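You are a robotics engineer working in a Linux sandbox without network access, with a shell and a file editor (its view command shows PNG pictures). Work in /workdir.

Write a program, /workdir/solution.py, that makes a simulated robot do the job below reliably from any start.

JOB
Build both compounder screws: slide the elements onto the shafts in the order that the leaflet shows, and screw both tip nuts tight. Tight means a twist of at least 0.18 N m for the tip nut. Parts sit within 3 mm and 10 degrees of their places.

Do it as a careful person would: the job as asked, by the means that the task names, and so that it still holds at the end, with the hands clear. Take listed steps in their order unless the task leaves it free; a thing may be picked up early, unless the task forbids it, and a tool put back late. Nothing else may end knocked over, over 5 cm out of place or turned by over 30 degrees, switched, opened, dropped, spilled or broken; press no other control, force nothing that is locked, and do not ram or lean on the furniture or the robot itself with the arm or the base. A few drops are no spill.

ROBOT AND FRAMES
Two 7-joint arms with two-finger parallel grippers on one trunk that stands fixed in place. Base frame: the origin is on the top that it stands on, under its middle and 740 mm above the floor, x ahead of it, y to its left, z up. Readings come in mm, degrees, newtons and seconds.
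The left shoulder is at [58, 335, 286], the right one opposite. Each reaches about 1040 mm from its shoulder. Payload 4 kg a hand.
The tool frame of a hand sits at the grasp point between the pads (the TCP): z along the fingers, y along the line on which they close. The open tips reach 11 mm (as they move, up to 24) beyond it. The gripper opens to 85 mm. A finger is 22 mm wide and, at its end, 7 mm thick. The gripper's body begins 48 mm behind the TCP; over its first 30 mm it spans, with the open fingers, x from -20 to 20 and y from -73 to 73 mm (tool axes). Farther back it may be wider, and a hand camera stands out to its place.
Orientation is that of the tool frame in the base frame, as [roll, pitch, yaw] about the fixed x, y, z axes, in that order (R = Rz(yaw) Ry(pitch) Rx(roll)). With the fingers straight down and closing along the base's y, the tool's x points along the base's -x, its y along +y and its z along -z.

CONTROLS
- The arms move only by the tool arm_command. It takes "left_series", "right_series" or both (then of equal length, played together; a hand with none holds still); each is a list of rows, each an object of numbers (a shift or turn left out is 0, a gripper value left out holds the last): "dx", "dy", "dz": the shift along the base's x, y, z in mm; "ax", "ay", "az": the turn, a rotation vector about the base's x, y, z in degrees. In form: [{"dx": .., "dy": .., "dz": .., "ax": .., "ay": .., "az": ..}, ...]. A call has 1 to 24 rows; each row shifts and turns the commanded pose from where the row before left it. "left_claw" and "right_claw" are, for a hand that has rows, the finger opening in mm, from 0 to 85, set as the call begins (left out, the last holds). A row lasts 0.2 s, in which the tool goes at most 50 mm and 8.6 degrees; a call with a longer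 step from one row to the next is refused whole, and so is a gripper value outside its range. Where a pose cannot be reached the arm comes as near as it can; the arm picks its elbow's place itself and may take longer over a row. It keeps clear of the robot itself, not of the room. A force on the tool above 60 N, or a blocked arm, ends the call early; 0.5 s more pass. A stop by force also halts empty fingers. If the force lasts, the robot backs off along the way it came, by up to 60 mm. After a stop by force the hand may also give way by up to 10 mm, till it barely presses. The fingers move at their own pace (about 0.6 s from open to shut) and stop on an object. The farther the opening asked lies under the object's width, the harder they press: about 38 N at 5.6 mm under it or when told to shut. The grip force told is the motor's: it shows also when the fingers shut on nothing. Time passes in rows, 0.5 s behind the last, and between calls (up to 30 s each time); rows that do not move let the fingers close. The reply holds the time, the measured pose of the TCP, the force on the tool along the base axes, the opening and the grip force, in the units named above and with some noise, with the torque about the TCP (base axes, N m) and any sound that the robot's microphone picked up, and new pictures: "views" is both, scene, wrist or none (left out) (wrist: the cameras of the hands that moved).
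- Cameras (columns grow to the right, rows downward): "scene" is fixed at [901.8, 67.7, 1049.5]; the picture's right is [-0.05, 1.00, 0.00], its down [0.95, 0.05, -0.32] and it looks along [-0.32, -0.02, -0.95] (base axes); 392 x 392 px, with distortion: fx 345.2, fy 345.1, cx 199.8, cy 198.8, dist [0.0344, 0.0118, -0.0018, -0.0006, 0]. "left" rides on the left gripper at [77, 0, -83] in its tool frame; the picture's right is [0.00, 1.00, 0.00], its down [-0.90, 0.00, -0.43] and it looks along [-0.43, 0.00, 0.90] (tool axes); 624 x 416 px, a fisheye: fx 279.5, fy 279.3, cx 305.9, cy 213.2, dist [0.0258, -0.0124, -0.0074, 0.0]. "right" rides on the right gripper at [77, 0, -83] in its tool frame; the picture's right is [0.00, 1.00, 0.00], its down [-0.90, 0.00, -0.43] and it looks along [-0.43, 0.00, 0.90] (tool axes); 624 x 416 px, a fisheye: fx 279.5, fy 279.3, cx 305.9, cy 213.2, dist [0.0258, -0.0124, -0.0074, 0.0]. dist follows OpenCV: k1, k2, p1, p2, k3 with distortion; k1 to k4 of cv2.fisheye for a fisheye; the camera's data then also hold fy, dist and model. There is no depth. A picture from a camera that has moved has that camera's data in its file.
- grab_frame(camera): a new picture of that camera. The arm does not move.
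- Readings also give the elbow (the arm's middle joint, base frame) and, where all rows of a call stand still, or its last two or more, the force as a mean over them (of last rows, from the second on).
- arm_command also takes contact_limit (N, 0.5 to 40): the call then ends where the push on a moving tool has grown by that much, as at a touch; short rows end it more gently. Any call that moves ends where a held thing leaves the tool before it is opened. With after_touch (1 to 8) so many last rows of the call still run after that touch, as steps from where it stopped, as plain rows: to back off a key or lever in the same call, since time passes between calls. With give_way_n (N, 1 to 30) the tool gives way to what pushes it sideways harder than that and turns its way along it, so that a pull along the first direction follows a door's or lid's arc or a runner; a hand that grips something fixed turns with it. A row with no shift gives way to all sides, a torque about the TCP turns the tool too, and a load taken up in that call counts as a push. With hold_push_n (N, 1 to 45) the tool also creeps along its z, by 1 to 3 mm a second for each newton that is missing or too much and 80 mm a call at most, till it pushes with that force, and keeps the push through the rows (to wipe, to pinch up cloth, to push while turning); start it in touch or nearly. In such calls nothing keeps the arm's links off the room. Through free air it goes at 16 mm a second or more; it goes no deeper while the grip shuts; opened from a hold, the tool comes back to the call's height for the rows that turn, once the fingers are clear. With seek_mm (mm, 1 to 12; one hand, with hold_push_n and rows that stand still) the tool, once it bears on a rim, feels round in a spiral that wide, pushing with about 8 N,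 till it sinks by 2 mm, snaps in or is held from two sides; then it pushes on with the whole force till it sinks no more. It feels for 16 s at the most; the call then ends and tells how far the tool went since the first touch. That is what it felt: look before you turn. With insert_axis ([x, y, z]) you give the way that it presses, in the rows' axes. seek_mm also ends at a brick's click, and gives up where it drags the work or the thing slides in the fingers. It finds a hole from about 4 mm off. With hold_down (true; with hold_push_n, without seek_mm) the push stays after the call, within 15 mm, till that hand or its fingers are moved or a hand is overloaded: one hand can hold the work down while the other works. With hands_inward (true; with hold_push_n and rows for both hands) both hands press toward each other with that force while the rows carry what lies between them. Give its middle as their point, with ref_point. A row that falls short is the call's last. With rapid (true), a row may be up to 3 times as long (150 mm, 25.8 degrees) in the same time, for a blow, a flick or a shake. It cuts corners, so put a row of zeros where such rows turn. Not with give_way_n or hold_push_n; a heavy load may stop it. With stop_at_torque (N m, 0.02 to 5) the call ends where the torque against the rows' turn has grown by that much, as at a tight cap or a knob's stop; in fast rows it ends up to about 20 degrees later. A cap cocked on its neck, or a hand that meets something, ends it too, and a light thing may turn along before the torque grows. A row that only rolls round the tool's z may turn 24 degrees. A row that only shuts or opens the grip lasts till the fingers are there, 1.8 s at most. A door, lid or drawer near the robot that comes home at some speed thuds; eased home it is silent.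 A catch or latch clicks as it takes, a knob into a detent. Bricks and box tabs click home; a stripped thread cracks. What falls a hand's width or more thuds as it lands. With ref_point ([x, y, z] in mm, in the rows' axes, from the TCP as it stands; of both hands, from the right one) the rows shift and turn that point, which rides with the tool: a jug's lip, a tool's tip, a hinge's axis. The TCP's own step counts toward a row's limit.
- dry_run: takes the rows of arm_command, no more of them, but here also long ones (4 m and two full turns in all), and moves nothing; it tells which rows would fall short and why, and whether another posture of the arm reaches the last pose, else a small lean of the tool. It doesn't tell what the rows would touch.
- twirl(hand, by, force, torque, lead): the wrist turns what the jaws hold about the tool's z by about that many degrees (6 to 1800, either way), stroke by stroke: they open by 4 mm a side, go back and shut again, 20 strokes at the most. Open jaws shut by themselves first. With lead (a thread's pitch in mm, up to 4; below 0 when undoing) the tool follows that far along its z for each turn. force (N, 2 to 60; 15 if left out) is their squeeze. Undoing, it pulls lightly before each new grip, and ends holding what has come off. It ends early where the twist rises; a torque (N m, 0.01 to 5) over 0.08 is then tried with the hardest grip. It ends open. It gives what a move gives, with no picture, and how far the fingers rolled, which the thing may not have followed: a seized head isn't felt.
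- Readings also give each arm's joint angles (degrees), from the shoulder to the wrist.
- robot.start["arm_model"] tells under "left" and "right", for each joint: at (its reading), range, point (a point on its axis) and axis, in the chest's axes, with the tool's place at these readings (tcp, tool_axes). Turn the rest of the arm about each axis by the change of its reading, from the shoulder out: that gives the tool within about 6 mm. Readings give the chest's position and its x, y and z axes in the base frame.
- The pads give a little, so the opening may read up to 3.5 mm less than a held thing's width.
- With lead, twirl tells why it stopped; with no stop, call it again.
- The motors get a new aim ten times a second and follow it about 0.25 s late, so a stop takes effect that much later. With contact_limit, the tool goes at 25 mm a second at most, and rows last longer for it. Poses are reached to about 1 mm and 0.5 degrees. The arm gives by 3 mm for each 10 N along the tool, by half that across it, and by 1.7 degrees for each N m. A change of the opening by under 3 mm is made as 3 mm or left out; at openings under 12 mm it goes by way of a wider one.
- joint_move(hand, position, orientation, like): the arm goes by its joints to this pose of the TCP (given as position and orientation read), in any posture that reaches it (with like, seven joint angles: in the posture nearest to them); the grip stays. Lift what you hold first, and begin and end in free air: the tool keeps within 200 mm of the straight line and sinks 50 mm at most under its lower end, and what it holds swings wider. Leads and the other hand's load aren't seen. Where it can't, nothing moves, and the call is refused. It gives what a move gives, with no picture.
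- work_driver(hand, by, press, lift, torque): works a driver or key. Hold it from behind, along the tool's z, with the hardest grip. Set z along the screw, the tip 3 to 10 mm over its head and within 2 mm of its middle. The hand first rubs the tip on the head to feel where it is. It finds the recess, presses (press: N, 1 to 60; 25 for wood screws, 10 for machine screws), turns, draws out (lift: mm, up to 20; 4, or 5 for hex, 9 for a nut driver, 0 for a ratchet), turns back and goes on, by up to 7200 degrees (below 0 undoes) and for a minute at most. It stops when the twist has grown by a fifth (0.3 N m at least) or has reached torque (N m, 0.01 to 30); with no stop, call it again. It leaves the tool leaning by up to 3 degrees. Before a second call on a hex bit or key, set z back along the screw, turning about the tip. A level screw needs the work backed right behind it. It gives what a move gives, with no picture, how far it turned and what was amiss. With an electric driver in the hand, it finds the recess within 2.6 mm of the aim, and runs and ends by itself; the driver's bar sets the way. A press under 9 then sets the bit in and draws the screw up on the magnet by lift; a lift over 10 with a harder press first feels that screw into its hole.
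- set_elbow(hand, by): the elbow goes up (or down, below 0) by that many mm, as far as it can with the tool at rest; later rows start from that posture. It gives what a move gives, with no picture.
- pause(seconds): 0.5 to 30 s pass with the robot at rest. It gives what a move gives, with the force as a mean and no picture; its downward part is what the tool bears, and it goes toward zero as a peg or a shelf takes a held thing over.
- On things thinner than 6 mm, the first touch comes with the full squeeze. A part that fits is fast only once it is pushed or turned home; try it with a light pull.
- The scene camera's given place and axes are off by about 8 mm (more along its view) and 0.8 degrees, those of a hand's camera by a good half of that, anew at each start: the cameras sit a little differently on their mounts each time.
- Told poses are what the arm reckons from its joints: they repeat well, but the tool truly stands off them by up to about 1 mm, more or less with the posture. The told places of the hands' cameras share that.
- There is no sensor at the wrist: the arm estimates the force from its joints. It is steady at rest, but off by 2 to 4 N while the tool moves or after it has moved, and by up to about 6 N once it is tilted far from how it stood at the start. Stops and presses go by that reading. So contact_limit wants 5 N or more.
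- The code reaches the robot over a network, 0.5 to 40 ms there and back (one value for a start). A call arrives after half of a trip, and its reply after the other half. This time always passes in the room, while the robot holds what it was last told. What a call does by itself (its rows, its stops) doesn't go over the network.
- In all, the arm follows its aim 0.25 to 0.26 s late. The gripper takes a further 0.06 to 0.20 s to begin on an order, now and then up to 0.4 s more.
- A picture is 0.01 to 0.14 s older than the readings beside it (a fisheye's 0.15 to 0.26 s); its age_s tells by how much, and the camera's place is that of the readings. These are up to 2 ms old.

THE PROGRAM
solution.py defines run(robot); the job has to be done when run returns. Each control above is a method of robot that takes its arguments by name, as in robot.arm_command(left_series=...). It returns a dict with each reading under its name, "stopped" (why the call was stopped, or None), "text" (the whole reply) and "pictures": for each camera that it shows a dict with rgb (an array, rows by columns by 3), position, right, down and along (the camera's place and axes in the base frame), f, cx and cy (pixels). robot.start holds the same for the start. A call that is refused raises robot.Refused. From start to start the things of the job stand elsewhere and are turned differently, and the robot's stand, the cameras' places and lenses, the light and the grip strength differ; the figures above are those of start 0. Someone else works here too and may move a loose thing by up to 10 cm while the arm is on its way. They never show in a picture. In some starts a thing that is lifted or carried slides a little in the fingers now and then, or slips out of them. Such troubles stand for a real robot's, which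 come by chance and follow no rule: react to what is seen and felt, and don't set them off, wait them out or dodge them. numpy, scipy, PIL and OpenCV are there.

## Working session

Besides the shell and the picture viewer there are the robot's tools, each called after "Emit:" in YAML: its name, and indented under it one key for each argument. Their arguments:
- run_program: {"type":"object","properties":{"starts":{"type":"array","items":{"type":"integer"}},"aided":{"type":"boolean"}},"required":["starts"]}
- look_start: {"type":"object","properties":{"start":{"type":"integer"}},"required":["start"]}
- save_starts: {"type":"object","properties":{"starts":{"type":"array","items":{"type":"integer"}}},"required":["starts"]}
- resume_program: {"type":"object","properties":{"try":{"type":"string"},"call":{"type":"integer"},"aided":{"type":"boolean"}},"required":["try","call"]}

Start 0 reads:
time_s: 0.0
left_position: [478.2, 257.6, 292.0]
left_orientation: [180.0, 0.0, 180.0]
left_contact_force: [0.0, 0.0, 0.0]
left_moment: [0.0, -0.01, 0.0]
left_gripper_width: 85.2
left_finger_force: 0.0
left_joint angles: [-26.6, 25.7, -54.6, 87.8, 21.2, 77.5, 150.0]
left_elbow: [215.1, 417.1, 666.9]
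right_position: [499.4, -335.5, 292.3]
right_orientation: [179.9, 0.1, 179.9]
right_contact_force: [0.1, -0.1, -0.1]
right_moment: [0.02, 0.02, -0.01]
right_gripper_width: 85.2
right_finger_force: 0.1
right_joint angles: [-43.1, 38.1, -76.5, 84.8, 36.9, 85.7, 146.9]
right_elbow: [239.1, -511.1, 621.0]
chest position: [0.1, 0.0, 285.9]
chest axes: [[1.0, 0.0, 0.0], [0.0, 1.0, 0.0], [0.0, 0.0, 1.0]]
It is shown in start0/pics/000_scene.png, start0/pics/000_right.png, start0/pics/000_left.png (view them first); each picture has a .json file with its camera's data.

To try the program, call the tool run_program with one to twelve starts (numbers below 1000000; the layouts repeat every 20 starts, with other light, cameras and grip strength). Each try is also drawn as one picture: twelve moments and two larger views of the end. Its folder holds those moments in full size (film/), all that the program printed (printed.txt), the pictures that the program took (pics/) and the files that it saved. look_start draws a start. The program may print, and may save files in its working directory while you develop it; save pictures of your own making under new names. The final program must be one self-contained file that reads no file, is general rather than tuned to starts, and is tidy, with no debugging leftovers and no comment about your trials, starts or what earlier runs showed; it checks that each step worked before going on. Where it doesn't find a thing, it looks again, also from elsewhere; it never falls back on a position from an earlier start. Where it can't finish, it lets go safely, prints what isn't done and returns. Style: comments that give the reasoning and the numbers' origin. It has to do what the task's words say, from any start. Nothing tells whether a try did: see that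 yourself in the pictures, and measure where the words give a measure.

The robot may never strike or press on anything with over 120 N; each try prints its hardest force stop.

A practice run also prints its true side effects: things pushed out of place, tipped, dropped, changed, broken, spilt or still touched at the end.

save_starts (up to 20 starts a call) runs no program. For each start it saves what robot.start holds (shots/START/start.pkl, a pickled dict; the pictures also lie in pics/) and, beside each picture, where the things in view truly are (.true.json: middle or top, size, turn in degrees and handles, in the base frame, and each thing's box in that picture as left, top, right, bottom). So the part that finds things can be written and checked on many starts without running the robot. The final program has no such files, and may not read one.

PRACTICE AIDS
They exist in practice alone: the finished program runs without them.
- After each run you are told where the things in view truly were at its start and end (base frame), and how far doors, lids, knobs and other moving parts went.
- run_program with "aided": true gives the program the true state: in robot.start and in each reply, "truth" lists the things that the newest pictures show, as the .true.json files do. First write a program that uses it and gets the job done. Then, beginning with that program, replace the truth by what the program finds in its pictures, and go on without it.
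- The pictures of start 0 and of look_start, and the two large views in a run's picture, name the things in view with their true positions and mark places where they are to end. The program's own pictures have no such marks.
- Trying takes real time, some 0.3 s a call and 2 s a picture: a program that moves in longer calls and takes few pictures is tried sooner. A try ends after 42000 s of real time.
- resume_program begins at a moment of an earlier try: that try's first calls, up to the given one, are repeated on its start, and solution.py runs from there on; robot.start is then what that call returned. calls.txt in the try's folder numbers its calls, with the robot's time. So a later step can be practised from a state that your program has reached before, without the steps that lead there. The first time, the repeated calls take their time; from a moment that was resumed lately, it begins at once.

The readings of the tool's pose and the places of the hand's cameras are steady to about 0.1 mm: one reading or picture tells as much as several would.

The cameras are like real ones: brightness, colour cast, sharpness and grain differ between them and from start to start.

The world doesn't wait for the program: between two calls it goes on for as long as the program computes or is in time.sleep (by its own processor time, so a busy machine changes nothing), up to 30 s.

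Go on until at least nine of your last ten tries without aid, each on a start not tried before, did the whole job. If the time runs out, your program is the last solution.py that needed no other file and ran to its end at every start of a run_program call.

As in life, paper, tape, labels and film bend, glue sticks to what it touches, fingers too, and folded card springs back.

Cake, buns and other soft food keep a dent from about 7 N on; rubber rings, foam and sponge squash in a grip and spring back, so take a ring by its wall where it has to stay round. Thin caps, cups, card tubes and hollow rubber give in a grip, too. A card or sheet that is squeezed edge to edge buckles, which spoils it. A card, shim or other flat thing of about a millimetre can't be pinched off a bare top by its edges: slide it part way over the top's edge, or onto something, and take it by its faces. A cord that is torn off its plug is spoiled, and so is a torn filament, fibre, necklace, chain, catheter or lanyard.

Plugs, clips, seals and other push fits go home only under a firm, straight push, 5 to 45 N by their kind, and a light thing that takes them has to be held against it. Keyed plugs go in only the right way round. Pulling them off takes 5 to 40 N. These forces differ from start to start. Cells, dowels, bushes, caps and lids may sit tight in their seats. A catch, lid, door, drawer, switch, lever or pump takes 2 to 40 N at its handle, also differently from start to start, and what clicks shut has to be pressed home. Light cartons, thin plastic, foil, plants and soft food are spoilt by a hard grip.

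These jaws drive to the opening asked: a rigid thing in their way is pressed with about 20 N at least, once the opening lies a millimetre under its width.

```bash
cd /workdir; ls -laR . | head -50; cat start0/pics/*.json; nproc; free -g; python3 -V
```

```text
.:
total 16
drwxr-xr-x  4 agent agent 4096 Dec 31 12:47 .
drwxr-xr-x 22 root  root  4096 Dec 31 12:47 ..
drwxr-xr-x  2 agent agent 4096 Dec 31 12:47 pics
drwxr-xr-x  3 agent agent 4096 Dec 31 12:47 start0

./pics:
total 8
drwxr-xr-x 2 agent agent 4096 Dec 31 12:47 .
drwxr-xr-x 4 agent agent 4096 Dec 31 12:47 ..

./start0:
total 12
drwxr-xr-x 3 agent agent 4096 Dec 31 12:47 .
drwxr-xr-x 4 agent agent 4096 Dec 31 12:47 ..
drwxr-xr-x 2 agent agent 4096 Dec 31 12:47 pics

./start0/pics:
total 980
drwxr-xr-x 2 agent agent   4096 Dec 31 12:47 .
drwxr-xr-x 3 agent agent   4096 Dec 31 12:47 ..
-rw-r--r-- 1 agent agent    265 Jan  1  1970 000_left.json
-rw-r--r-- 1 agent agent 408262 Jan  1  1970 000_left.png
-rw-r--r-- 1 agent agent    267 Jan  1  1970 000_right.json
-rw-r--r-- 1 agent agent 337615 Jan  1  1970 000_right.png
-rw-r--r-- 1 agent agent    273 Jan  1  1970 000_scene.json
-rw-r--r-- 1 agent agent 230540 Jan  1  1970 000_scene.png
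{"position": [401.5, 256.2, 374.4], "right": [-0.0007, 1.0, -0.0004], "down": [0.9031, 0.0007, 0.4295], "along": [0.4295, -0.0, -0.9031], "f": 279.5, "cx": 305.9, "cy": 213.2, "fy": 279.3, "dist": [0.0258, -0.0124, -0.0074, 0.0], "model": "fisheye", "age_s": 0.181}{"position": [422.6, -336.3, 375.6], "right": [0.0004, 1.0, 0.0012], "down": [0.9021, -0.0009, 0.4315], "along": [0.4315, 0.0009, -0.9021], "f": 279.5, "cx": 305.9, "cy": 213.2, "fy": 279.3, "dist": [0.0258, -0.0124, -0.0074, 0.0], "model": "fisheye", "age_s": 0.237}{"position": [901.8, 67.7, 1049.5], "right": [-0.053, 0.9986, 0.0], "down": [0.9464, 0.0503, -0.3191], "along": [-0.3187, -0.0169, -0.9477], "f": 345.2, "cx": 199.8, "cy": 198.8, "fy": 345.1, "dist": [0.0344, 0.0118, -0.0018, -0.0006, 0], "model": "radial", "age_s": 0.021}2
               total        used        free      shared  buff/cache   available
Mem:               3           0           3           0           0           3
Swap:              0           0           0
Python 3.13.15
```

View /workdir/start0/pics/000_scene.png

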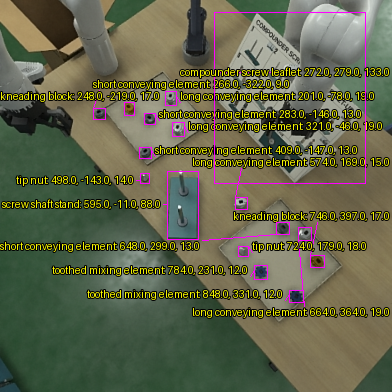

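View /workdir/start0/pics/000_right.png

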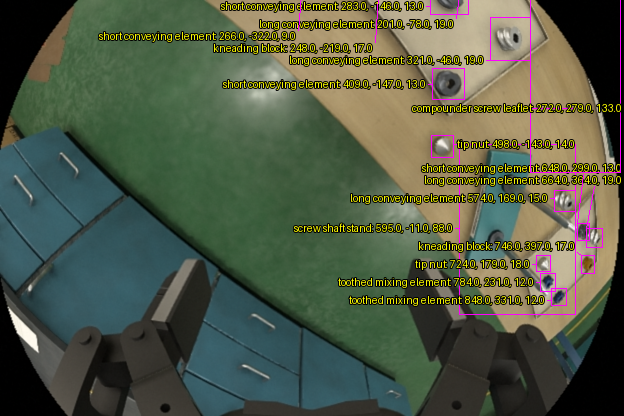

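View /workdir/start0/pics/000_left.png

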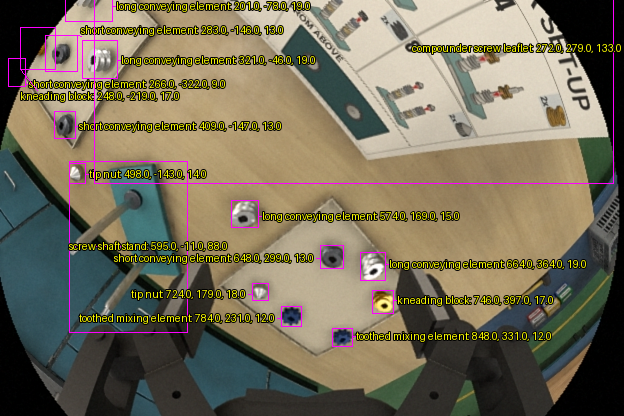

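Emit:
save_starts:
  starts: [0,1,2,3,4,5,6,7,8,9,10,11,12,13,14,15,16,17,18,19]

```text
shots/0: start.pkl, pics/000_scene.true.json, pics/000_right.true.json, pics/000_left.true.json
shots/1: start.pkl, pics/000_scene.true.json, pics/000_right.true.json, pics/000_left.true.json
shots/2: start.pkl, pics/000_scene.true.json, pics/000_right.true.json, pics/000_left.true.json
shots/3: start.pkl, pics/000_scene.true.json, pics/000_right.true.json, pics/000_left.true.json
shots/4: start.pkl, pics/000_scene.true.json, pics/000_right.true.json, pics/000_left.true.json
shots/5: start.pkl, pics/000_scene.true.json, pics/000_right.true.json, pics/000_left.true.json
shots/6: start.pkl, pics/000_scene.true.json, pics/000_right.true.json, pics/000_left.true.json
shots/7: start.pkl, pics/000_scene.true.json, pics/000_right.true.json, pics/000_left.true.json
shots/8: start.pkl, pics/000_scene.true.json, pics/000_right.true.json, pics/000_left.true.json
shots/9: start.pkl, pics/000_scene.true.json, pics/000_right.true.json, pics/000_left.true.json
shots/10: start.pkl, pics/000_scene.true.json, pics/000_right.true.json, pics/000_left.true.json
shots/11: start.pkl, pics/000_scene.true.json, pics/000_right.true.json, pics/000_left.true.json
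shots/12: start.pkl, pics/000_scene.true.json, pics/000_right.true.json, pics/000_left.true.json
shots/13: start.pkl, pics/000_scene.true.json, pics/000_right.true.json, pics/000_left.true.json
shots/14: start.pkl, pics/000_scene.true.json, pics/000_right.true.json, pics/000_left.true.json
shots/15: start.pkl, pics/000_scene.true.json, pics/000_right.true.json, pics/000_left.true.json
shots/16: start.pkl, pics/000_scene.true.json, pics/000_right.true.json, pics/000_left.true.json
shots/17: start.pkl, pics/000_scene.true.json, pics/000_right.true.json, pics/000_left.true.json
shots/18: start.pkl, pics/000_scene.true.json, pics/000_right.true.json, pics/000_left.true.json
shots/19: start.pkl, pics/000_scene.true.json, pics/000_right.true.json, pics/000_left.true.json
```

Emit:
look_start:
  start: 0

```text
time_s: 0.0
left_position: [478.2, 257.6, 292.0]
left_orientation: [180.0, 0.0, 180.0]
left_contact_force: [0.0, 0.0, 0.0]
left_moment: [0.0, -0.01, 0.0]
left_gripper_width: 85.2
left_finger_force: 0.0
left_joint angles: [-26.6, 25.7, -54.6, 87.8, 21.2, 77.5, 150.0]
left_elbow: [215.1, 417.1, 666.9]
right_position: [499.4, -335.5, 292.3]
right_orientation: [179.9, 0.1, 179.9]
right_contact_force: [0.1, -0.1, -0.1]
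right_moment: [0.02, 0.02, -0.01]
right_gripper_width: 85.2
right_finger_force: 0.1
right_joint angles: [-43.1, 38.1, -76.5, 84.8, 36.9, 85.7, 146.9]
right_elbow: [239.1, -511.1, 621.0]
chest position: [0.1, 0.0, 285.9]
chest axes: [[1.0, 0.0, 0.0], [0.0, 1.0, 0.0], [0.0, 0.0, 1.0]]
pictures: runs/002_start0/pics/000_scene.png, runs/002_start0/pics/000_right.png, runs/002_start0/pics/000_left.png
```

```bash
cd /workdir; ls -R shots/0 runs; cat shots/0/pics/000_scene.true.json; echo; python3 -c "
import pickle
d=pickle.load(open('shots/0/start.pkl','rb'))
for k,v in d.items():
    if k=='pictures':
        for c,p in v.items(): print(c,{a:(b.shape if a=='rgb' else b) for a,b in p.items()})
    else: print(k,repr(v))
"; pip list 2>/dev/null
```

```text
runs:
002_start0

runs/002_start0:
pics

runs/002_start0/pics:
000_left.json
000_left.png
000_right.json
000_right.png
000_scene.json
000_scene.png

shots/0:
pics
start.pkl

shots/0/pics:
000_left.json
000_left.png
000_left.true.json
000_right.json
000_right.png
000_right.true.json
000_scene.json
000_scene.png
000_scene.true.json
{"time_s": 0.0, "things": [{"name": "screw shaft stand", "centre": [595.0, -11.0, 88.0], "size": [200.0, 90.0, 177.0], "yaw": 2.0, "tilt": 0, "foot_top_z": [0.0, 177.0], "box": [167, 171, 198, 239]}, {"name": "long conveying element", "centre": [201.0, -78.0, 19.0], "size": [35.0, 35.0, 30.0], "yaw": 171.0, "tilt": 0, "foot_top_z": [4.0, 34.0], "box": [165, 91, 176, 105]}, {"name": "long conveying element", "centre": [574.0, 169.0, 15.0], "size": [35.0, 35.0, 30.0], "yaw": -75.0, "tilt": 0, "foot_top_z": [0.0, 30.0], "box": [235, 197, 247, 209]}, {"name": "short conveying element", "centre": [283.0, -146.0, 13.0], "size": [35.0, 35.0, 18.0], "yaw": -122.0, "tilt": 0, "foot_top_z": [4.0, 22.0], "box":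 [144, 113, 155, 124]}, {"name": "short conveying element", "centre": [266.0, -322.0, 9.0], "size": [35.0, 35.0, 18.0], "yaw": -58.0, "tilt": 0, "foot_top_z": [0.0, 18.0], "box": [93, 108, 105, 119]}, {"name": "kneading block", "centre": [248.0, -219.0, 17.0], "size": [35.0, 35.0, 25.0], "yaw": 37.0, "tilt": 0, "foot_top_z": [4.0, 29.0], "box": [124, 102, 134, 115]}, {"name": "kneading block", "centre": [746.0, 397.0, 17.0], "size": [35.0, 35.0, 25.0], "yaw": 41.0, "tilt": 0, "foot_top_z": [4.0, 29.0], "box": [310, 255, 324, 267]}, {"name": "long conveying element", "centre": [321.0, -46.0, 19.0], "size": [35.0, 35.0, 30.0], "yaw": 176.0, "tilt": 0, "foot_top_z": [4.0, 34.0], "box": [172, 122, 184, 136]}, {"name": "long conveying element", "centre": [664.0, 364.0, 19.0], "size": [35.0, 35.0, 30.0], "yaw": -42.0, "tilt": 0, "foot_top_z": [4.0, 34.0], "box": [298, 227, 311, 240]}, {"name": "toothed mixing element", "centre": [784.0, 231.0, 12.0], "size": [35.0, 35.0, 16.0], "yaw": 41.0, "tilt": 0, "foot_top_z": [4.0, 20.0], "box": [254, 265, 267, 279]}, {"name": "toothed mixing element", "centre": [848.0, 331.0, 12.0], "size": [35.0, 35.0, 16.0], "yaw": 157.0, "tilt": 0, "foot_top_z": [4.0, 20.0], "box": [289, 290, 303, 302]}, {"name": "short conveying element", "centre": [648.0, 299.0, 13.0], "size": [35.0, 35.0, 18.0], "yaw": 42.0, "tilt": 0, "foot_top_z": [4.0, 22.0], "box": [276, 222, 289, 234]}, {"name": "short conveying element", "centre": [409.0, -147.0, 13.0], "size": [35.0, 35.0, 18.0], "yaw": -41.0, "tilt": 0, "foot_top_z": [4.0, 22.0], "box": [139, 147, 151, 158]}, {"name": "tip nut", "centre": [724.0, 179.0, 18.0], "size": [27.0, 27.0, 27.0], "yaw": 41.0, "tilt": 0, "foot_top_z": [4.0, 31.0], "box": [238, 246, 248, 256]}, {"name": "tip nut", "centre": [498.0, -143.0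, 14.0], "size": [27.0, 27.0, 27.0], "yaw": -123.0, "tilt": 0, "foot_top_z": [0.0, 27.0], "box": [140, 173, 149, 183]}, {"name": "compounder screw leaflet", "centre": [272.0, 279.0, 133.0], "size": [420.0, 193.0, 265.0], "yaw": 41.0, "tilt": 0, "foot_top_z": [0.0, 265.0], "box": [214, 12, 365, 183]}]}
stopped None
text 'time_s: 0.0\nleft_position: [478.2, 257.6, 292.0]\nleft_orientation: [180.0, 0.0, 180.0]\nleft_contact_force: [0.0, 0.0, 0.0]\nleft_moment: [0.0, -0.01, 0.0]\nleft_gripper_width: 85.2\nleft_finger_force: 0.0\nleft_joint angles: [-26.6, 25.7, -54.6, 87.8, 21.2, 77.5, 150.0]\nleft_elbow: [215.1, 417.1, 666.9]\nright_position: [499.4, -335.5, 292.3]\nright_orientation: [179.9, 0.1, 179.9]\nright_contact_force: [0.1, -0.1, -0.1]\nright_moment: [0.02, 0.02, -0.01]\nright_gripper_width: 85.2\nright_finger_force: 0.1\nright_joint angles: [-43.1, 38.1, -76.5, 84.8, 36.9, 85.7, 146.9]\nright_elbow: [239.1, -511.1, 621.0]\nchest position: [0.1, 0.0, 285.9]\nchest axes: [[1.0, 0.0, 0.0], [0.0, 1.0, 0.0], [0.0, 0.0, 1.0]]'
time_s 0.0
left_position [478.2, 257.6, 292.0]
left_orientation [180.0, 0.0, 180.0]
left_contact_force [0.0, 0.0, 0.0]
left_moment [0.0, -0.01, 0.0]
left_gripper_width 85.2
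left_finger_force 0.0
left_joint angles [-26.6, 25.7, -54.6, 87.8, 21.2, 77.5, 150.0]
left_elbow [215.1, 417.1, 666.9]
right_position [499.4, -335.5, 292.3]
right_orientation [179.9, 0.1, 179.9]
right_contact_force [0.1, -0.1, -0.1]
right_moment [0.02, 0.02, -0.01]
right_gripper_width 85.2
right_finger_force 0.1
right_joint angles [-43.1, 38.1, -76.5, 84.8, 36.9, 85.7, 146.9]
right_elbow [239.1, -511.1, 621.0]
chest position [0.1, 0.0, 285.9]
chest axes [[1.0, 0.0, 0.0], [0.0, 1.0, 0.0], [0.0, 0.0, 1.0]]
scene {'position': array([ 901.8,   67.7, 1049.5]), 'right': array([-0.053 ,  0.9986,  0.    ]), 'down': array([ 0.9464,  0.0503, -0.3191]), 'along': array([-0.3187, -0.0169, -0.9477]), 'f': 345.2, 'cx': 199.8, 'cy': 198.8, 'fy': 345.1, 'dist': array([ 0.0344,  0.0118, -0.0018, -0.0006,  0.    ]), 'model': 'radial', 'age_s': 0.021, 'rgb': (392, 392, 3)}
right {'position': array([ 422.6, -336.3,  375.6]), 'right': array([4.0e-04, 1.0e+00, 1.2e-03]), 'down': array([ 9.021e-01, -9.000e-04,  4.315e-01]), 'along': array([ 4.315e-01,  9.000e-04, -9.021e-01]), 'f': 279.5, 'cx': 305.9, 'cy': 213.2, 'fy': 279.3, 'dist': array([ 0.0258, -0.0124, -0.0074,  0.    ]), 'model': 'fisheye', 'age_s': 0.237, 'rgb': (416, 624, 3)}
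left {'position': array([401.5, 256.2, 374.4]), 'right': array([-7.e-04,  1.e+00, -4.e-04]), 'down': array([9.031e-01, 7.000e-04, 4.295e-01]), 'along': array([ 0.4295, -0.    , -0.9031]), 'f': 279.5, 'cx': 305.9, 'cy': 213.2, 'fy': 279.3, 'dist': array([ 0.0258, -0.0124, -0.0074,  0.    ]), 'model': 'fisheye', 'age_s': 0.181, 'rgb': (416, 624, 3)}
arm_model {'left': {'at': [-26.57, 25.71, -54.62, 87.8, 21.2, 77.52, 150.0], 'range': [[-175.0, 175.0], [-126.0, 126.0], [-175.0, 175.0], [2.0, 145.0], [-175.0, 175.0], [-117.0, 117.0], [-175.0, 175.0]], 'point': [[60.0, 330.0, -128.3], [57.6, 334.8, 0.0], [136.4, 381.3, 189.6], [215.4, 416.7, 381.4], [389.1, 309.6, 338.6], [478.6, 257.8, 315.6], [478.4, 257.5, 148.2]], 'axis': [[0.0, 0.0, -1.0], [-0.4473, 0.8944, 0.0], [0.3879, 0.194, 0.901], [0.3981, 0.8464, -0.3537], [0.8455, -0.4881, -0.2164], [0.4998, 0.8661, -0.0006], [-0.0007, -0.0004, -1.0]], 'slides': [False, False, False, False, False, False, False], 'tcp': [478.3, 257.5, 6.1], 'tool_axes': [[-1.0, -0.0002, 0.0007], [-0.0002, 1.0, -0.0004], [-0.0007, -0.0004, -1.0]]}, 'right': {'at': [-43.11, 38.05, -76.47, 84.85, 36.94, 85.71, 146.91], 'range': [[-175.0, 175.0], [-126.0, 126.0], [-175.0, 175.0], [2.0, 145.0], [-175.0, 175.0], [-117.0, 117.0], [-175.0, 175.0]], 'point': [[60.0, -330.0, -128.3], [56.3, -333.9, 0.0], [146.6, -427.2, 165.7], [238.8, -511.4, 335.2], [410.5, -393.7, 323.8], [499.0, -335.9, 316.1], [499.1, -335.6, 148.6]], 'axis': [[0.0, 0.0, 1.0], [0.6834, 0.73, 0.0], [-0.45, 0.4213, -0.7874], [-0.399, 0.694, 0.5993], [-0.8361, -0.5437, 0.0729], [-0.5452, 0.8383, -0.0001], [-0.0016, -0.0009, 1.0]], 'slides': [False, False, False, False, False, False, False], 'tcp': [499.4, -335.5, 6.6], 'tool_axes': [[-1.0, 0.001, -0.0016], [0.001, 1.0, 0.0009], [0.0016, 0.0009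, -1.0]]}}
```

```bash
cd /workdir; mkdir -p v; python3 -c "
import cv2,numpy as np
for g in range(0,20,6):
    ims=[cv2.resize(cv2.imread(f'shots/{i}/pics/000_scene.png'),None,fx=1.6,fy=1.6,interpolation=cv2.INTER_CUBIC) for i in range(g,min(g+6,20))]
    while len(ims)<6: ims.append(ims[0]*0)
    cv2.imwrite(f'v/sc{g}.png',np.vstack([np.hstack(ims[:3]),np.hstack(ims[3:])]))
"
```

```text
(no output)
```

View /workdir/v/sc0.png

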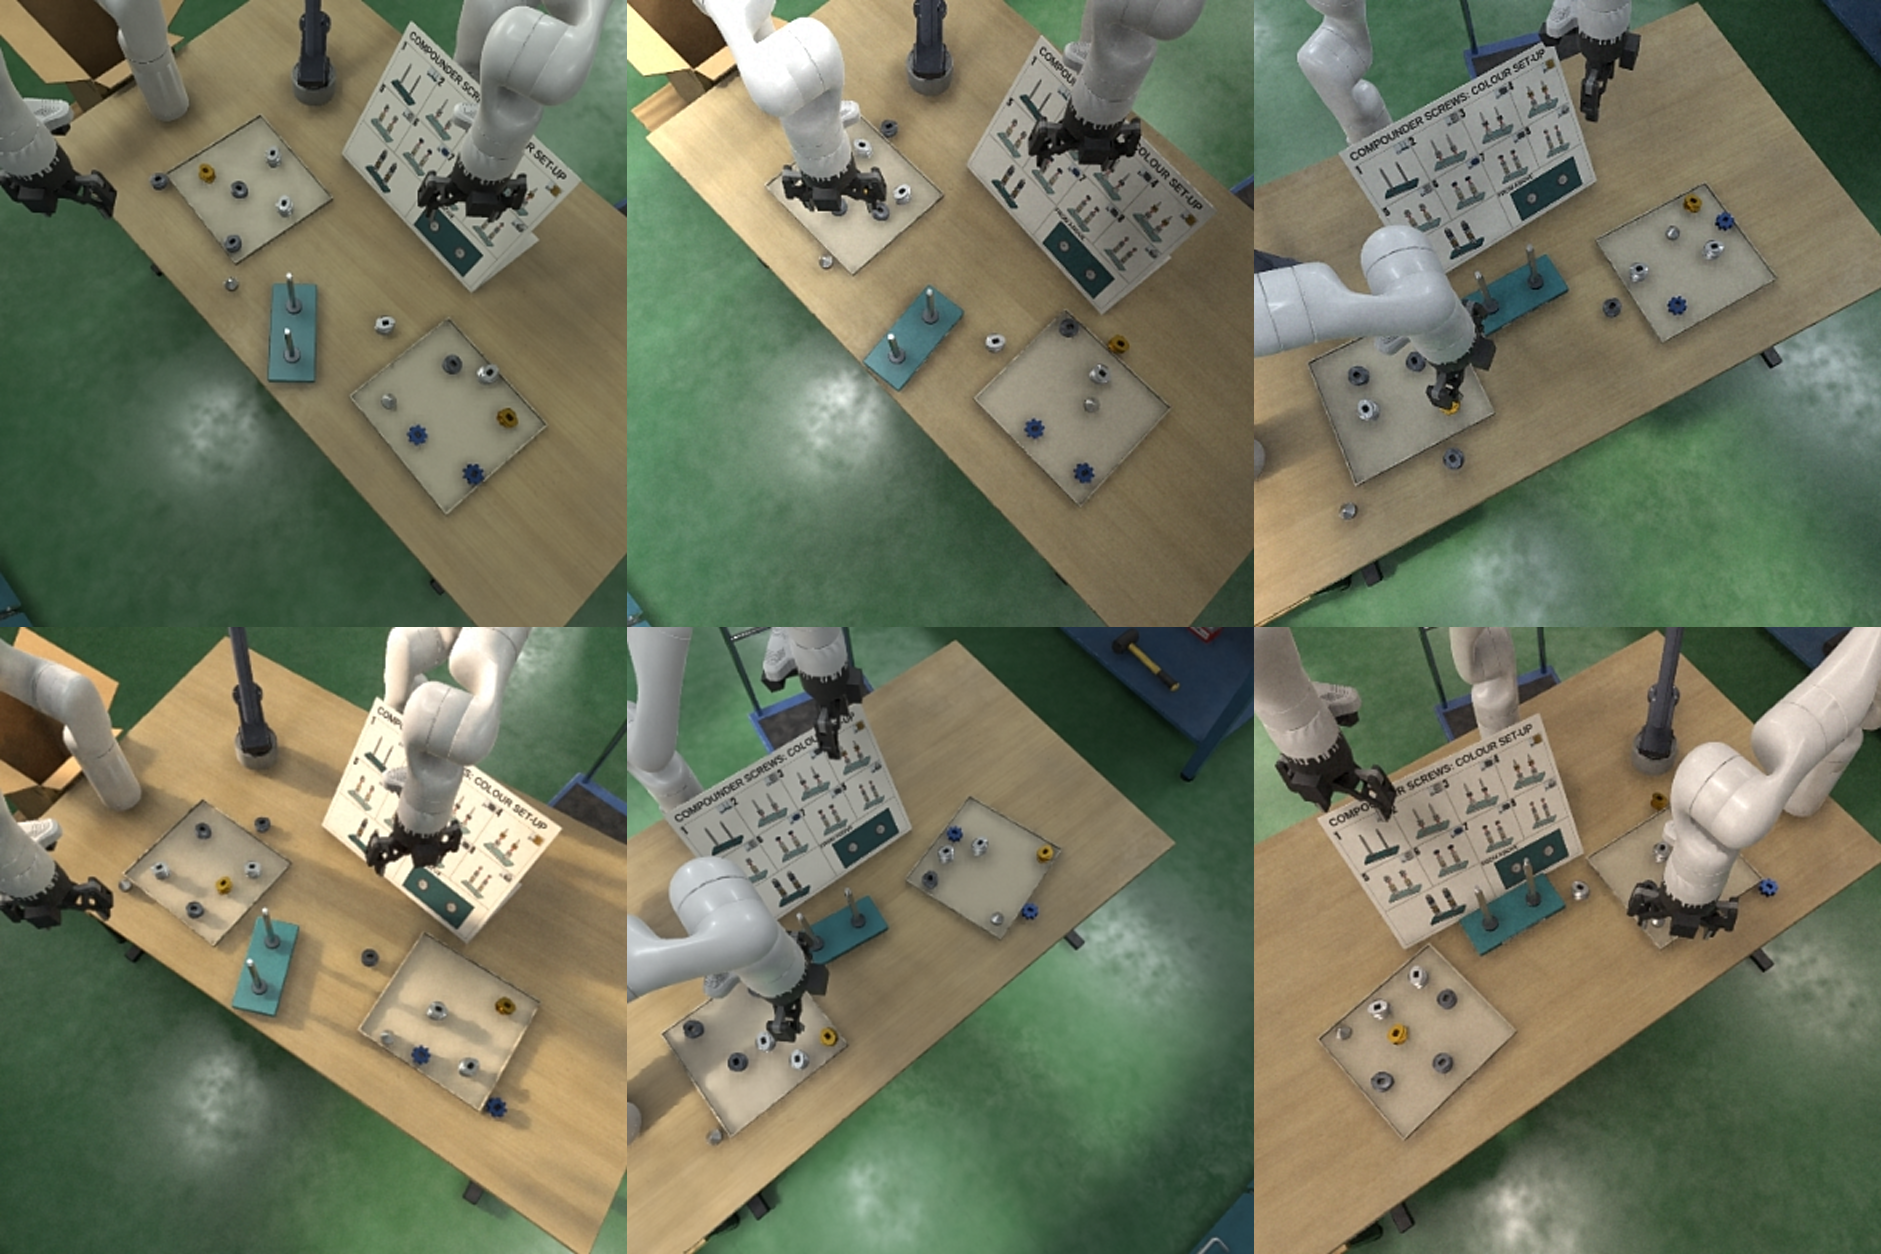

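View /workdir/v/sc6.png

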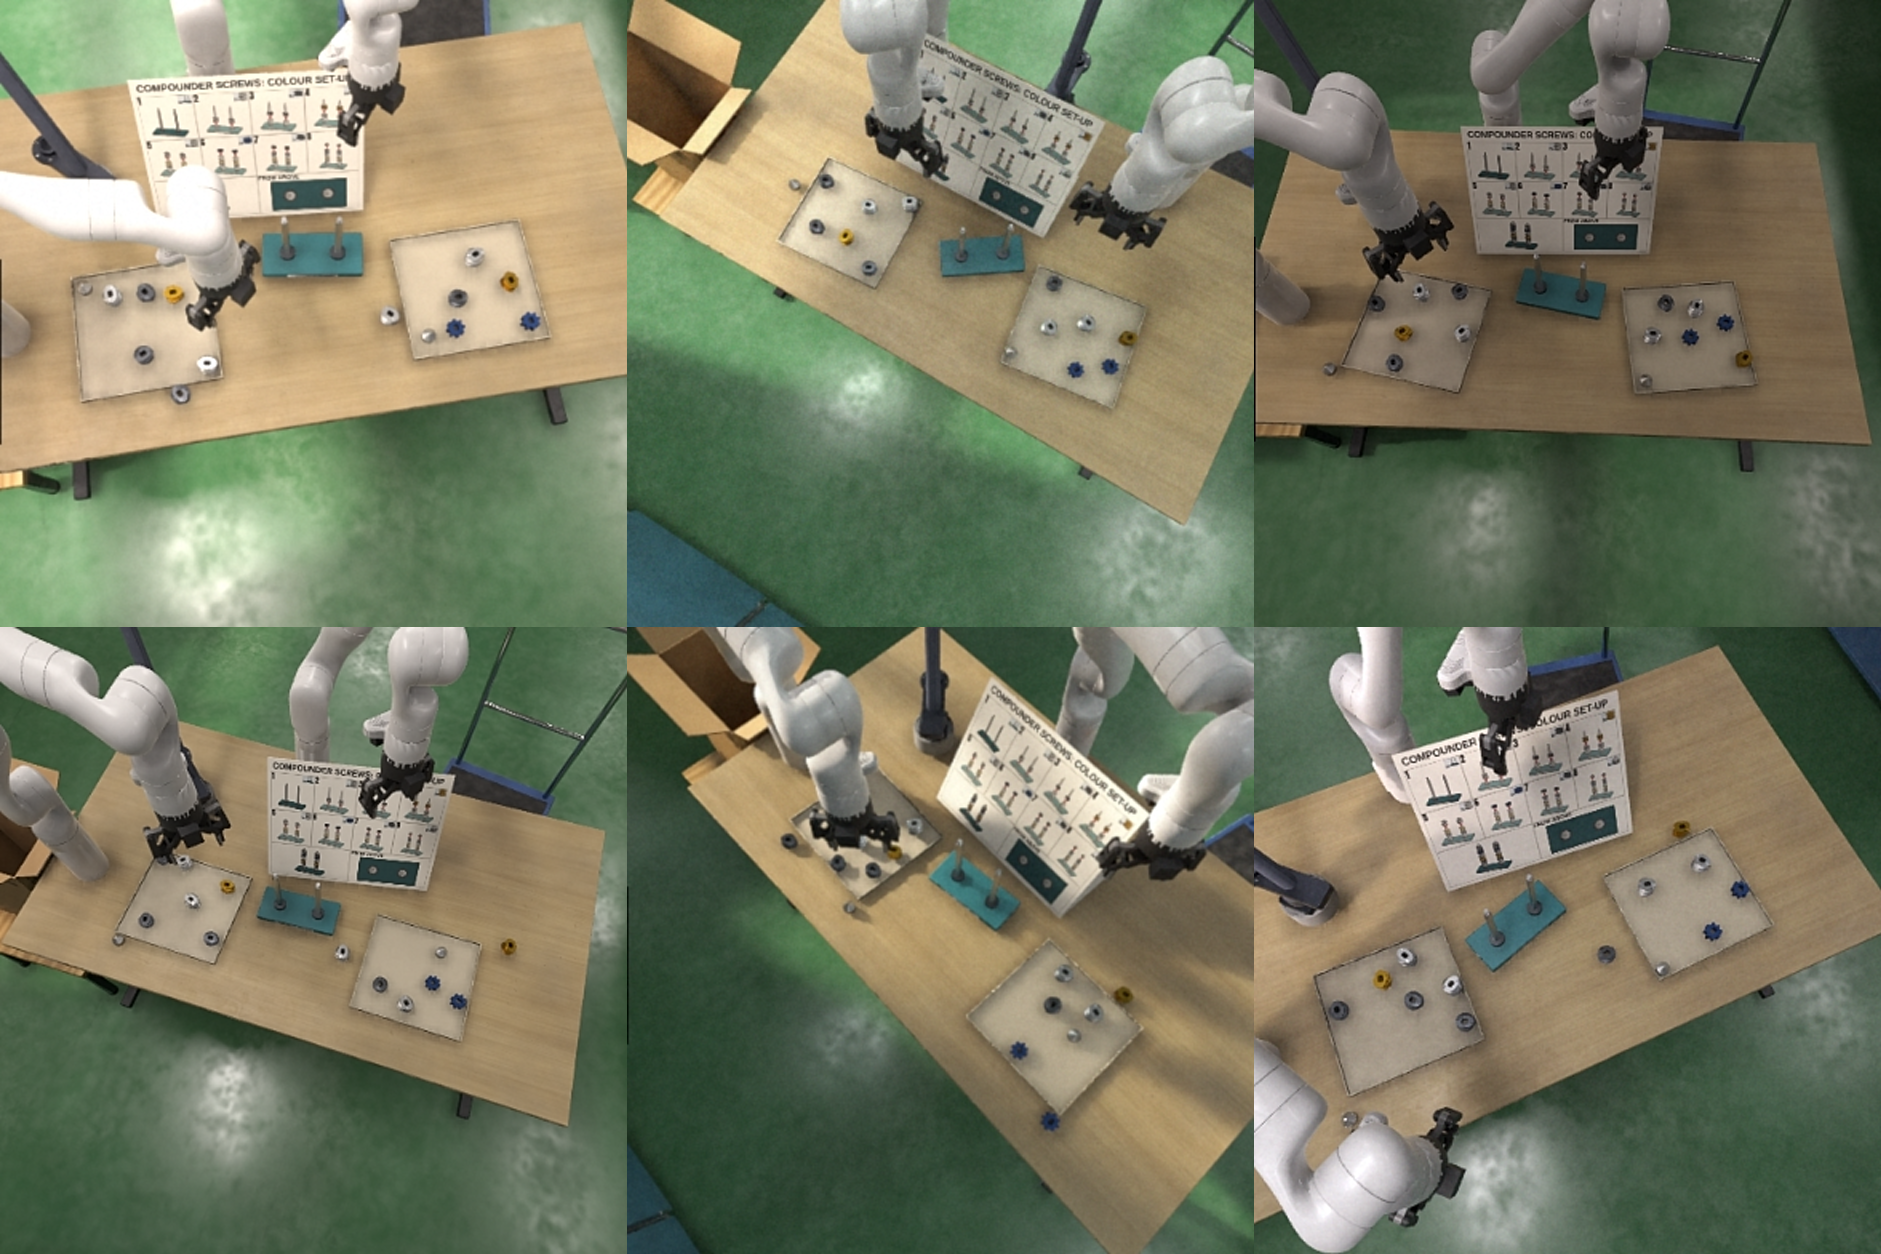

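View /workdir/v/sc12.png

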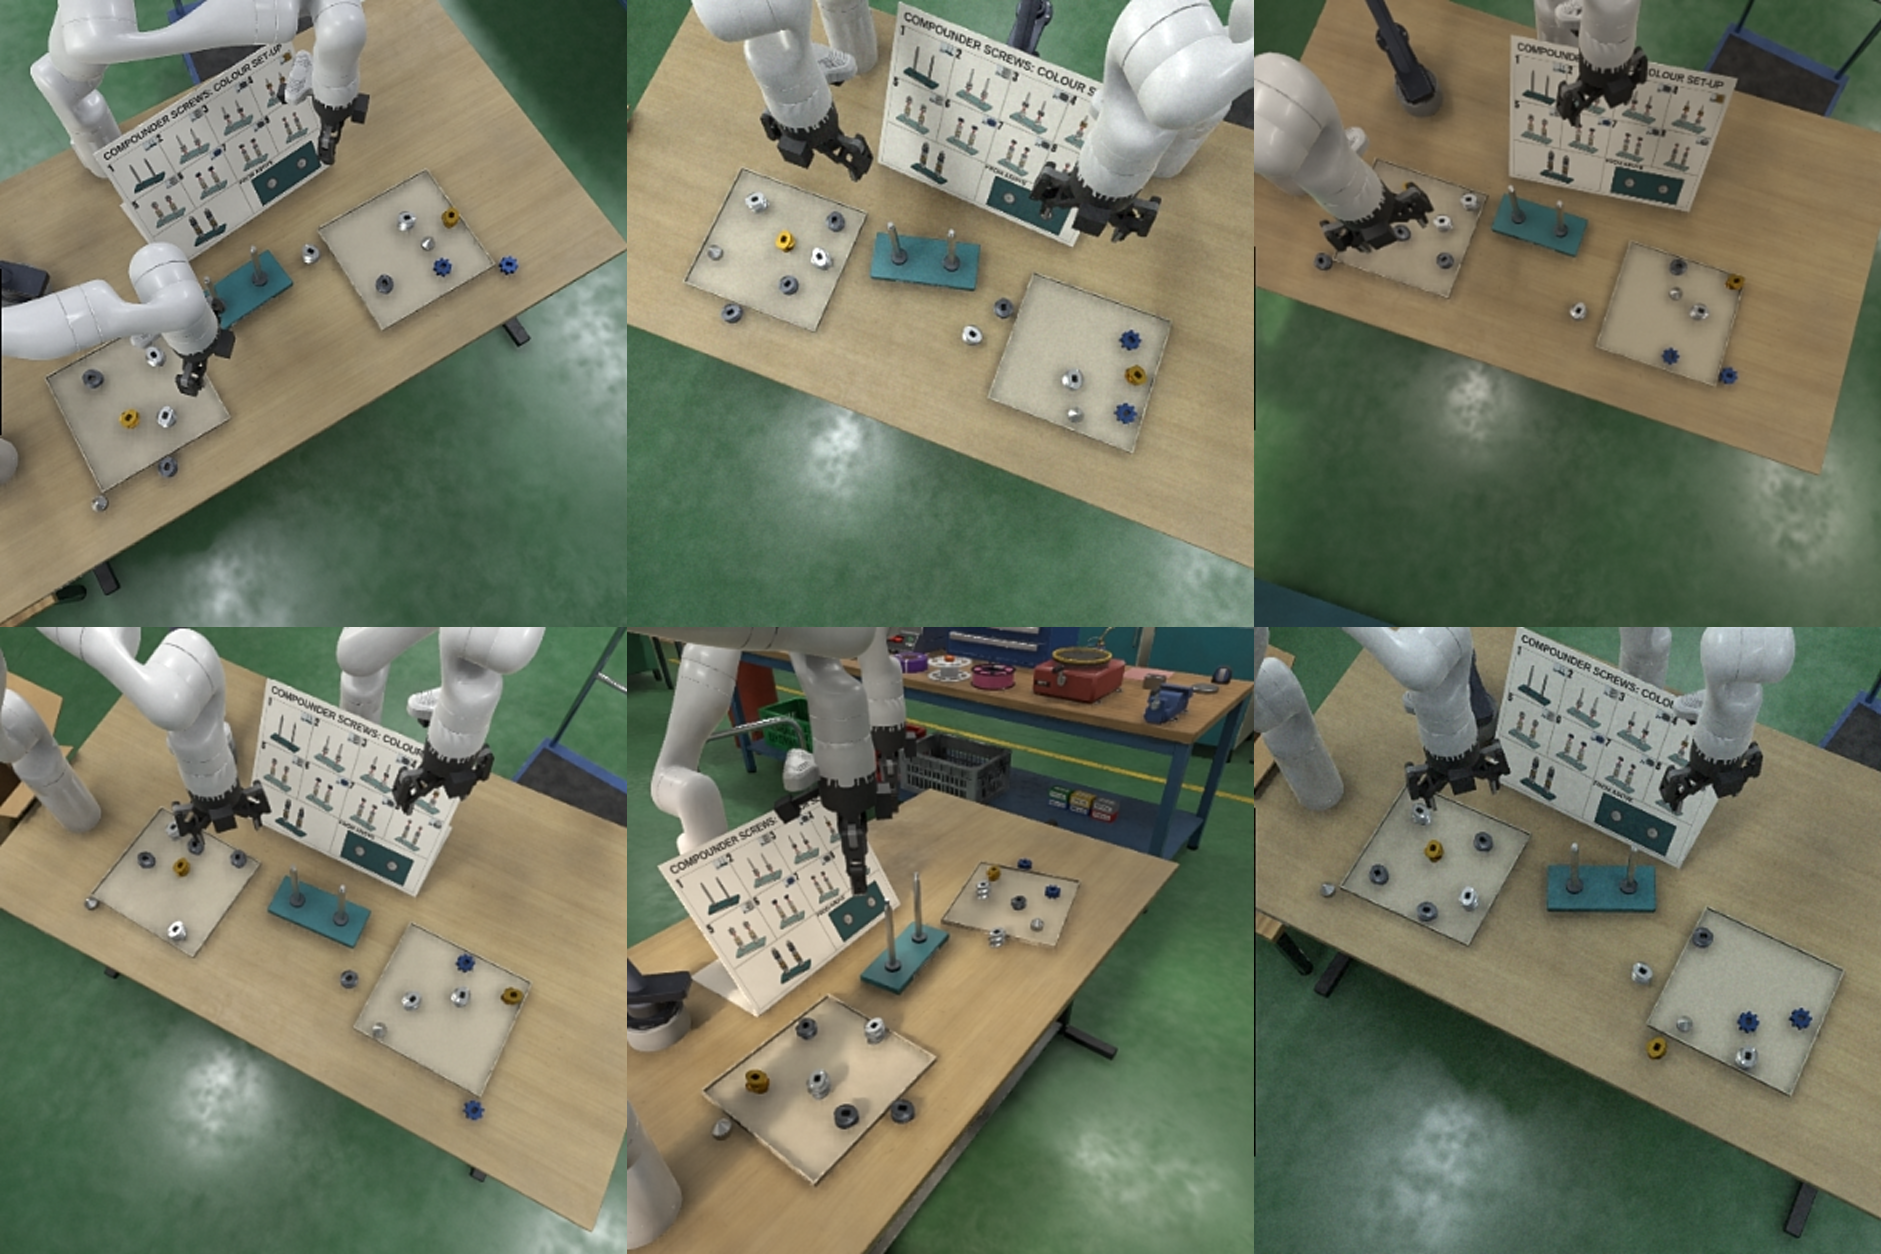

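```bash
cd /workdir; cat > tab.py <<'E'
import json,pickle,numpy as np
for s in range(20):
    d=pickle.load(open(f'shots/{s}/start.pkl','rb'))
    th={}
    for c in ('scene','left','right'):
        for t in json.load(open(f'shots/{s}/pics/000_{c}.true.json'))['things']:
            th[(t['name'],tuple(t['centre']))]=t
    st=[t for t in th.values() if 'stand' in t['name']][0]
    lf=[t for t in th.values() if 'leaflet' in t['name']][0]
    print(s,len(th),'stand',st['centre'],st['yaw'],st['size'],'leaf',lf['centre'],lf['yaw'],lf['size'],'L',d['left_position'],d['left_orientation'],'R',d['right_position'],'cam',d['pictures']['scene']['position'],d['pictures']['scene']['f'],d['chest position'])
E
python3 tab.py
```

```text
0 16 stand [595.0, -11.0, 88.0] 2.0 [200.0, 90.0, 177.0] leaf [272.0, 279.0, 133.0] 41.0 [420.0, 193.0, 265.0] L [478.2, 257.6, 292.0] [180.0, 0.0, 180.0] R [499.4, -335.5, 292.3] cam [ 901.8   67.7 1049.5] 345.2 [0.1, 0.0, 285.9]
1 16 stand [592.0, -17.0, 88.0] 142.0 [200.0, 90.0, 177.0] leaf [317.0, 288.0, 133.0] 40.0 [420.0, 193.0, 265.0] L [400.0, 226.9, 333.8] [180.0, 0.1, 180.0] R [443.0, -125.9, 267.7] cam [ 849.2   29.4 1101.4] 363.6 [0.1, 0.1, 285.7]
2 16 stand [424.0, 113.0, 88.0] 48.0 [200.0, 90.0, 177.0] leaf [300.0, 309.0, 133.0] 52.0 [420.0, 193.0, 265.0] L [505.6, 400.0, 286.2] [-179.9, 0.0, -180.0] R [449.7, -95.2, 253.0] cam [ 668.1 -261.  1067.4] 364.8 [-0.1, -0.0, 285.8]
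3 16 stand [544.0, -59.0, 88.0] -24.0 [200.0, 90.0, 177.0] leaf [345.0, 316.0, 133.0] 36.0 [420.0, 193.0, 265.0] L [500.4, 209.5, 264.8] [-179.9, 0.0, 179.9] R [498.4, -335.6, 264.5] cam [ 914.   -17.  1057.1] 333.3 [-0.1, 0.2, 285.9]
4 16 stand [412.0, 89.0, 88.0] -143.0 [200.0, 90.0, 177.0] leaf [323.0, 292.0, 133.0] 44.0 [420.0, 193.0, 265.0] L [430.5, 331.9, 347.8] [180.0, 0.0, 180.0] R [443.1, -124.1, 321.0] cam [ 643.  -301.9 1084.2] 333.3 [0.1, -0.0, 285.9]
5 16 stand [442.0, -230.0, 88.0] 133.0 [200.0, 90.0, 177.0] leaf [343.0, -334.0, 133.0] 132.0 [420.0, 193.0, 265.0] L [538.8, 70.5, 282.3] [-179.9, 0.0, 180.0] R [464.6, -421.3, 352.0] cam [ 897.2   -9.2 1050.5] 350.5 [-0.1, -0.1, 285.7]
6 16 stand [443.0, 153.0, 88.0] 36.0 [200.0, 90.0, 177.0] leaf [244.0, 235.0, 133.0] 40.0 [420.0, 193.0, 265.0] L [445.7, 311.0, 294.6] [-179.9, 0.0, 180.0] R [453.0, -79.2, 292.4] cam [ 811.3 -321.2 1412. ] 471.7 [0.1, 0.1, 285.9]
7 16 stand [431.0, 35.0, 88.0] -56.0 [200.0, 90.0, 177.0] leaf [217.0, -69.0, 133.0] 90.0 [420.0, 193.0, 265.0] L [395.2, 235.4, 316.7] [-179.9, 0.1, -180.0] R [437.2, -143.9, 288.2] cam [ 825.9  173.9 1077.7] 294.7 [-0.0, 0.1, 286.0]
8 16 stand [463.0, 152.0, 88.0] -145.0 [200.0, 90.0, 177.0] leaf [315.0, 295.0, 133.0] 47.0 [420.0, 193.0, 265.0] L [459.5, 290.3, 304.0] [-179.9, 0.0, -179.9] R [367.6, -78.4, 324.5] cam [ 852.  -188.8 1085.6] 316.0 [0.1, -0.2, 285.7]
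9 16 stand [430.0, 102.0, 88.0] 48.0 [200.0, 90.0, 177.0] leaf [332.0, 306.0, 133.0] 56.0 [420.0, 193.0, 265.0] L [442.0, 316.2, 330.5] [180.0, 0.0, -180.0] R [368.6, -71.6, 339.9] cam [ 905.4  -85.9 1116.6] 293.3 [-0.0, -0.1, 285.9]Traceback (most recent call last):
  File "/workdir/tab.py", line 9, in <module>
    lf=[t for t in th.values() if 'leaflet' in t['name']][0]
       ~~~~~~~~~~~~~~~~~~~~~~~~~~~~~~~~~~~~~~~~~~~~~~~~~~^^^
IndexError: list index out of range
```

```bash
cd /workdir; cat > plot.py <<'E'
import json,pickle,numpy as np,cv2
ims=[]
for s in range(20):
    d=pickle.load(open(f'shots/{s}/start.pkl','rb'))
    th={}
    for c in ('scene','left','right'):
        for t in json.load(open(f'shots/{s}/pics/000_{c}.true.json'))['things']:
            th[(t['name'],tuple(t['centre']))]=t
    im=np.full((320,400,3),255,np.uint8)
    P=lambda p:(int(200+p[1]/4),int(40+p[0]/4))
    for t in th.values():
        n=t['name'];c=np.array(t['centre'][:2])
        if 'stand' in n or 'leaf' in n:
            a=np.radians(t['yaw']);u=np.array([np.cos(a),np.sin(a)]);v=np.array([-u[1],u[0]])
            pts=[P(c+u*i*t['size'][0]/2+v*j*t['size'][1]/2) for i,j in((1,1),(1,-1),(-1,-1),(-1,1))]
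            cv2.polylines(im,[np.array(pts)],True,(128,128,0),1)
            cv2.line(im,P(c),P(c+u*60),(0,0,255))
        else:
            col={'lon':(180,180,180),'sho':(50,50,50),'kne':(0,180,230),'too':(255,50,0),'tip':(255,0,255)}[n[:3]]
            cv2.circle(im,P(c),4,col,-1)
    for p in((58,335),(58,-335),(0,0)): cv2.circle(im,P(p),12,(0,0,0),1)
    for h in('left','right'): cv2.drawMarker(im,P(d[h+'_position']),(0,0,255))
    cv2.putText(im,str(s),(5,20),0,0.7,(0,0,0))
    cv2.rectangle(im,(0,0),(399,319),(0,0,0))
    ims.append(im)
cv2.imwrite('v/lay.png',np.vstack([np.hstack(ims[i:i+5]) for i in range(0,20,5)]))
E
python3 plot.py
```

```text
Traceback (most recent call last):
  File "/workdir/plot.py", line 19, in <module>
    col={'lon':(180,180,180),'sho':(50,50,50),'kne':(0,180,230),'too':(255,50,0),'tip':(255,0,255)}[n[:3]]
        ~~~~~~~~~~~~~~~~~~~~~~~~~~~~~~~~~~~~~~~~~~~~~~~~~~~~~~~~~~~~~~~~~~~~~~~~~~~~~~~~~~~~~~~~~~~^^^^^^^
KeyError: 'fir'
```

View /workdir/v/lay.png

```text
The path /workdir/v/lay.png does not exist. Please provide a valid path.
```

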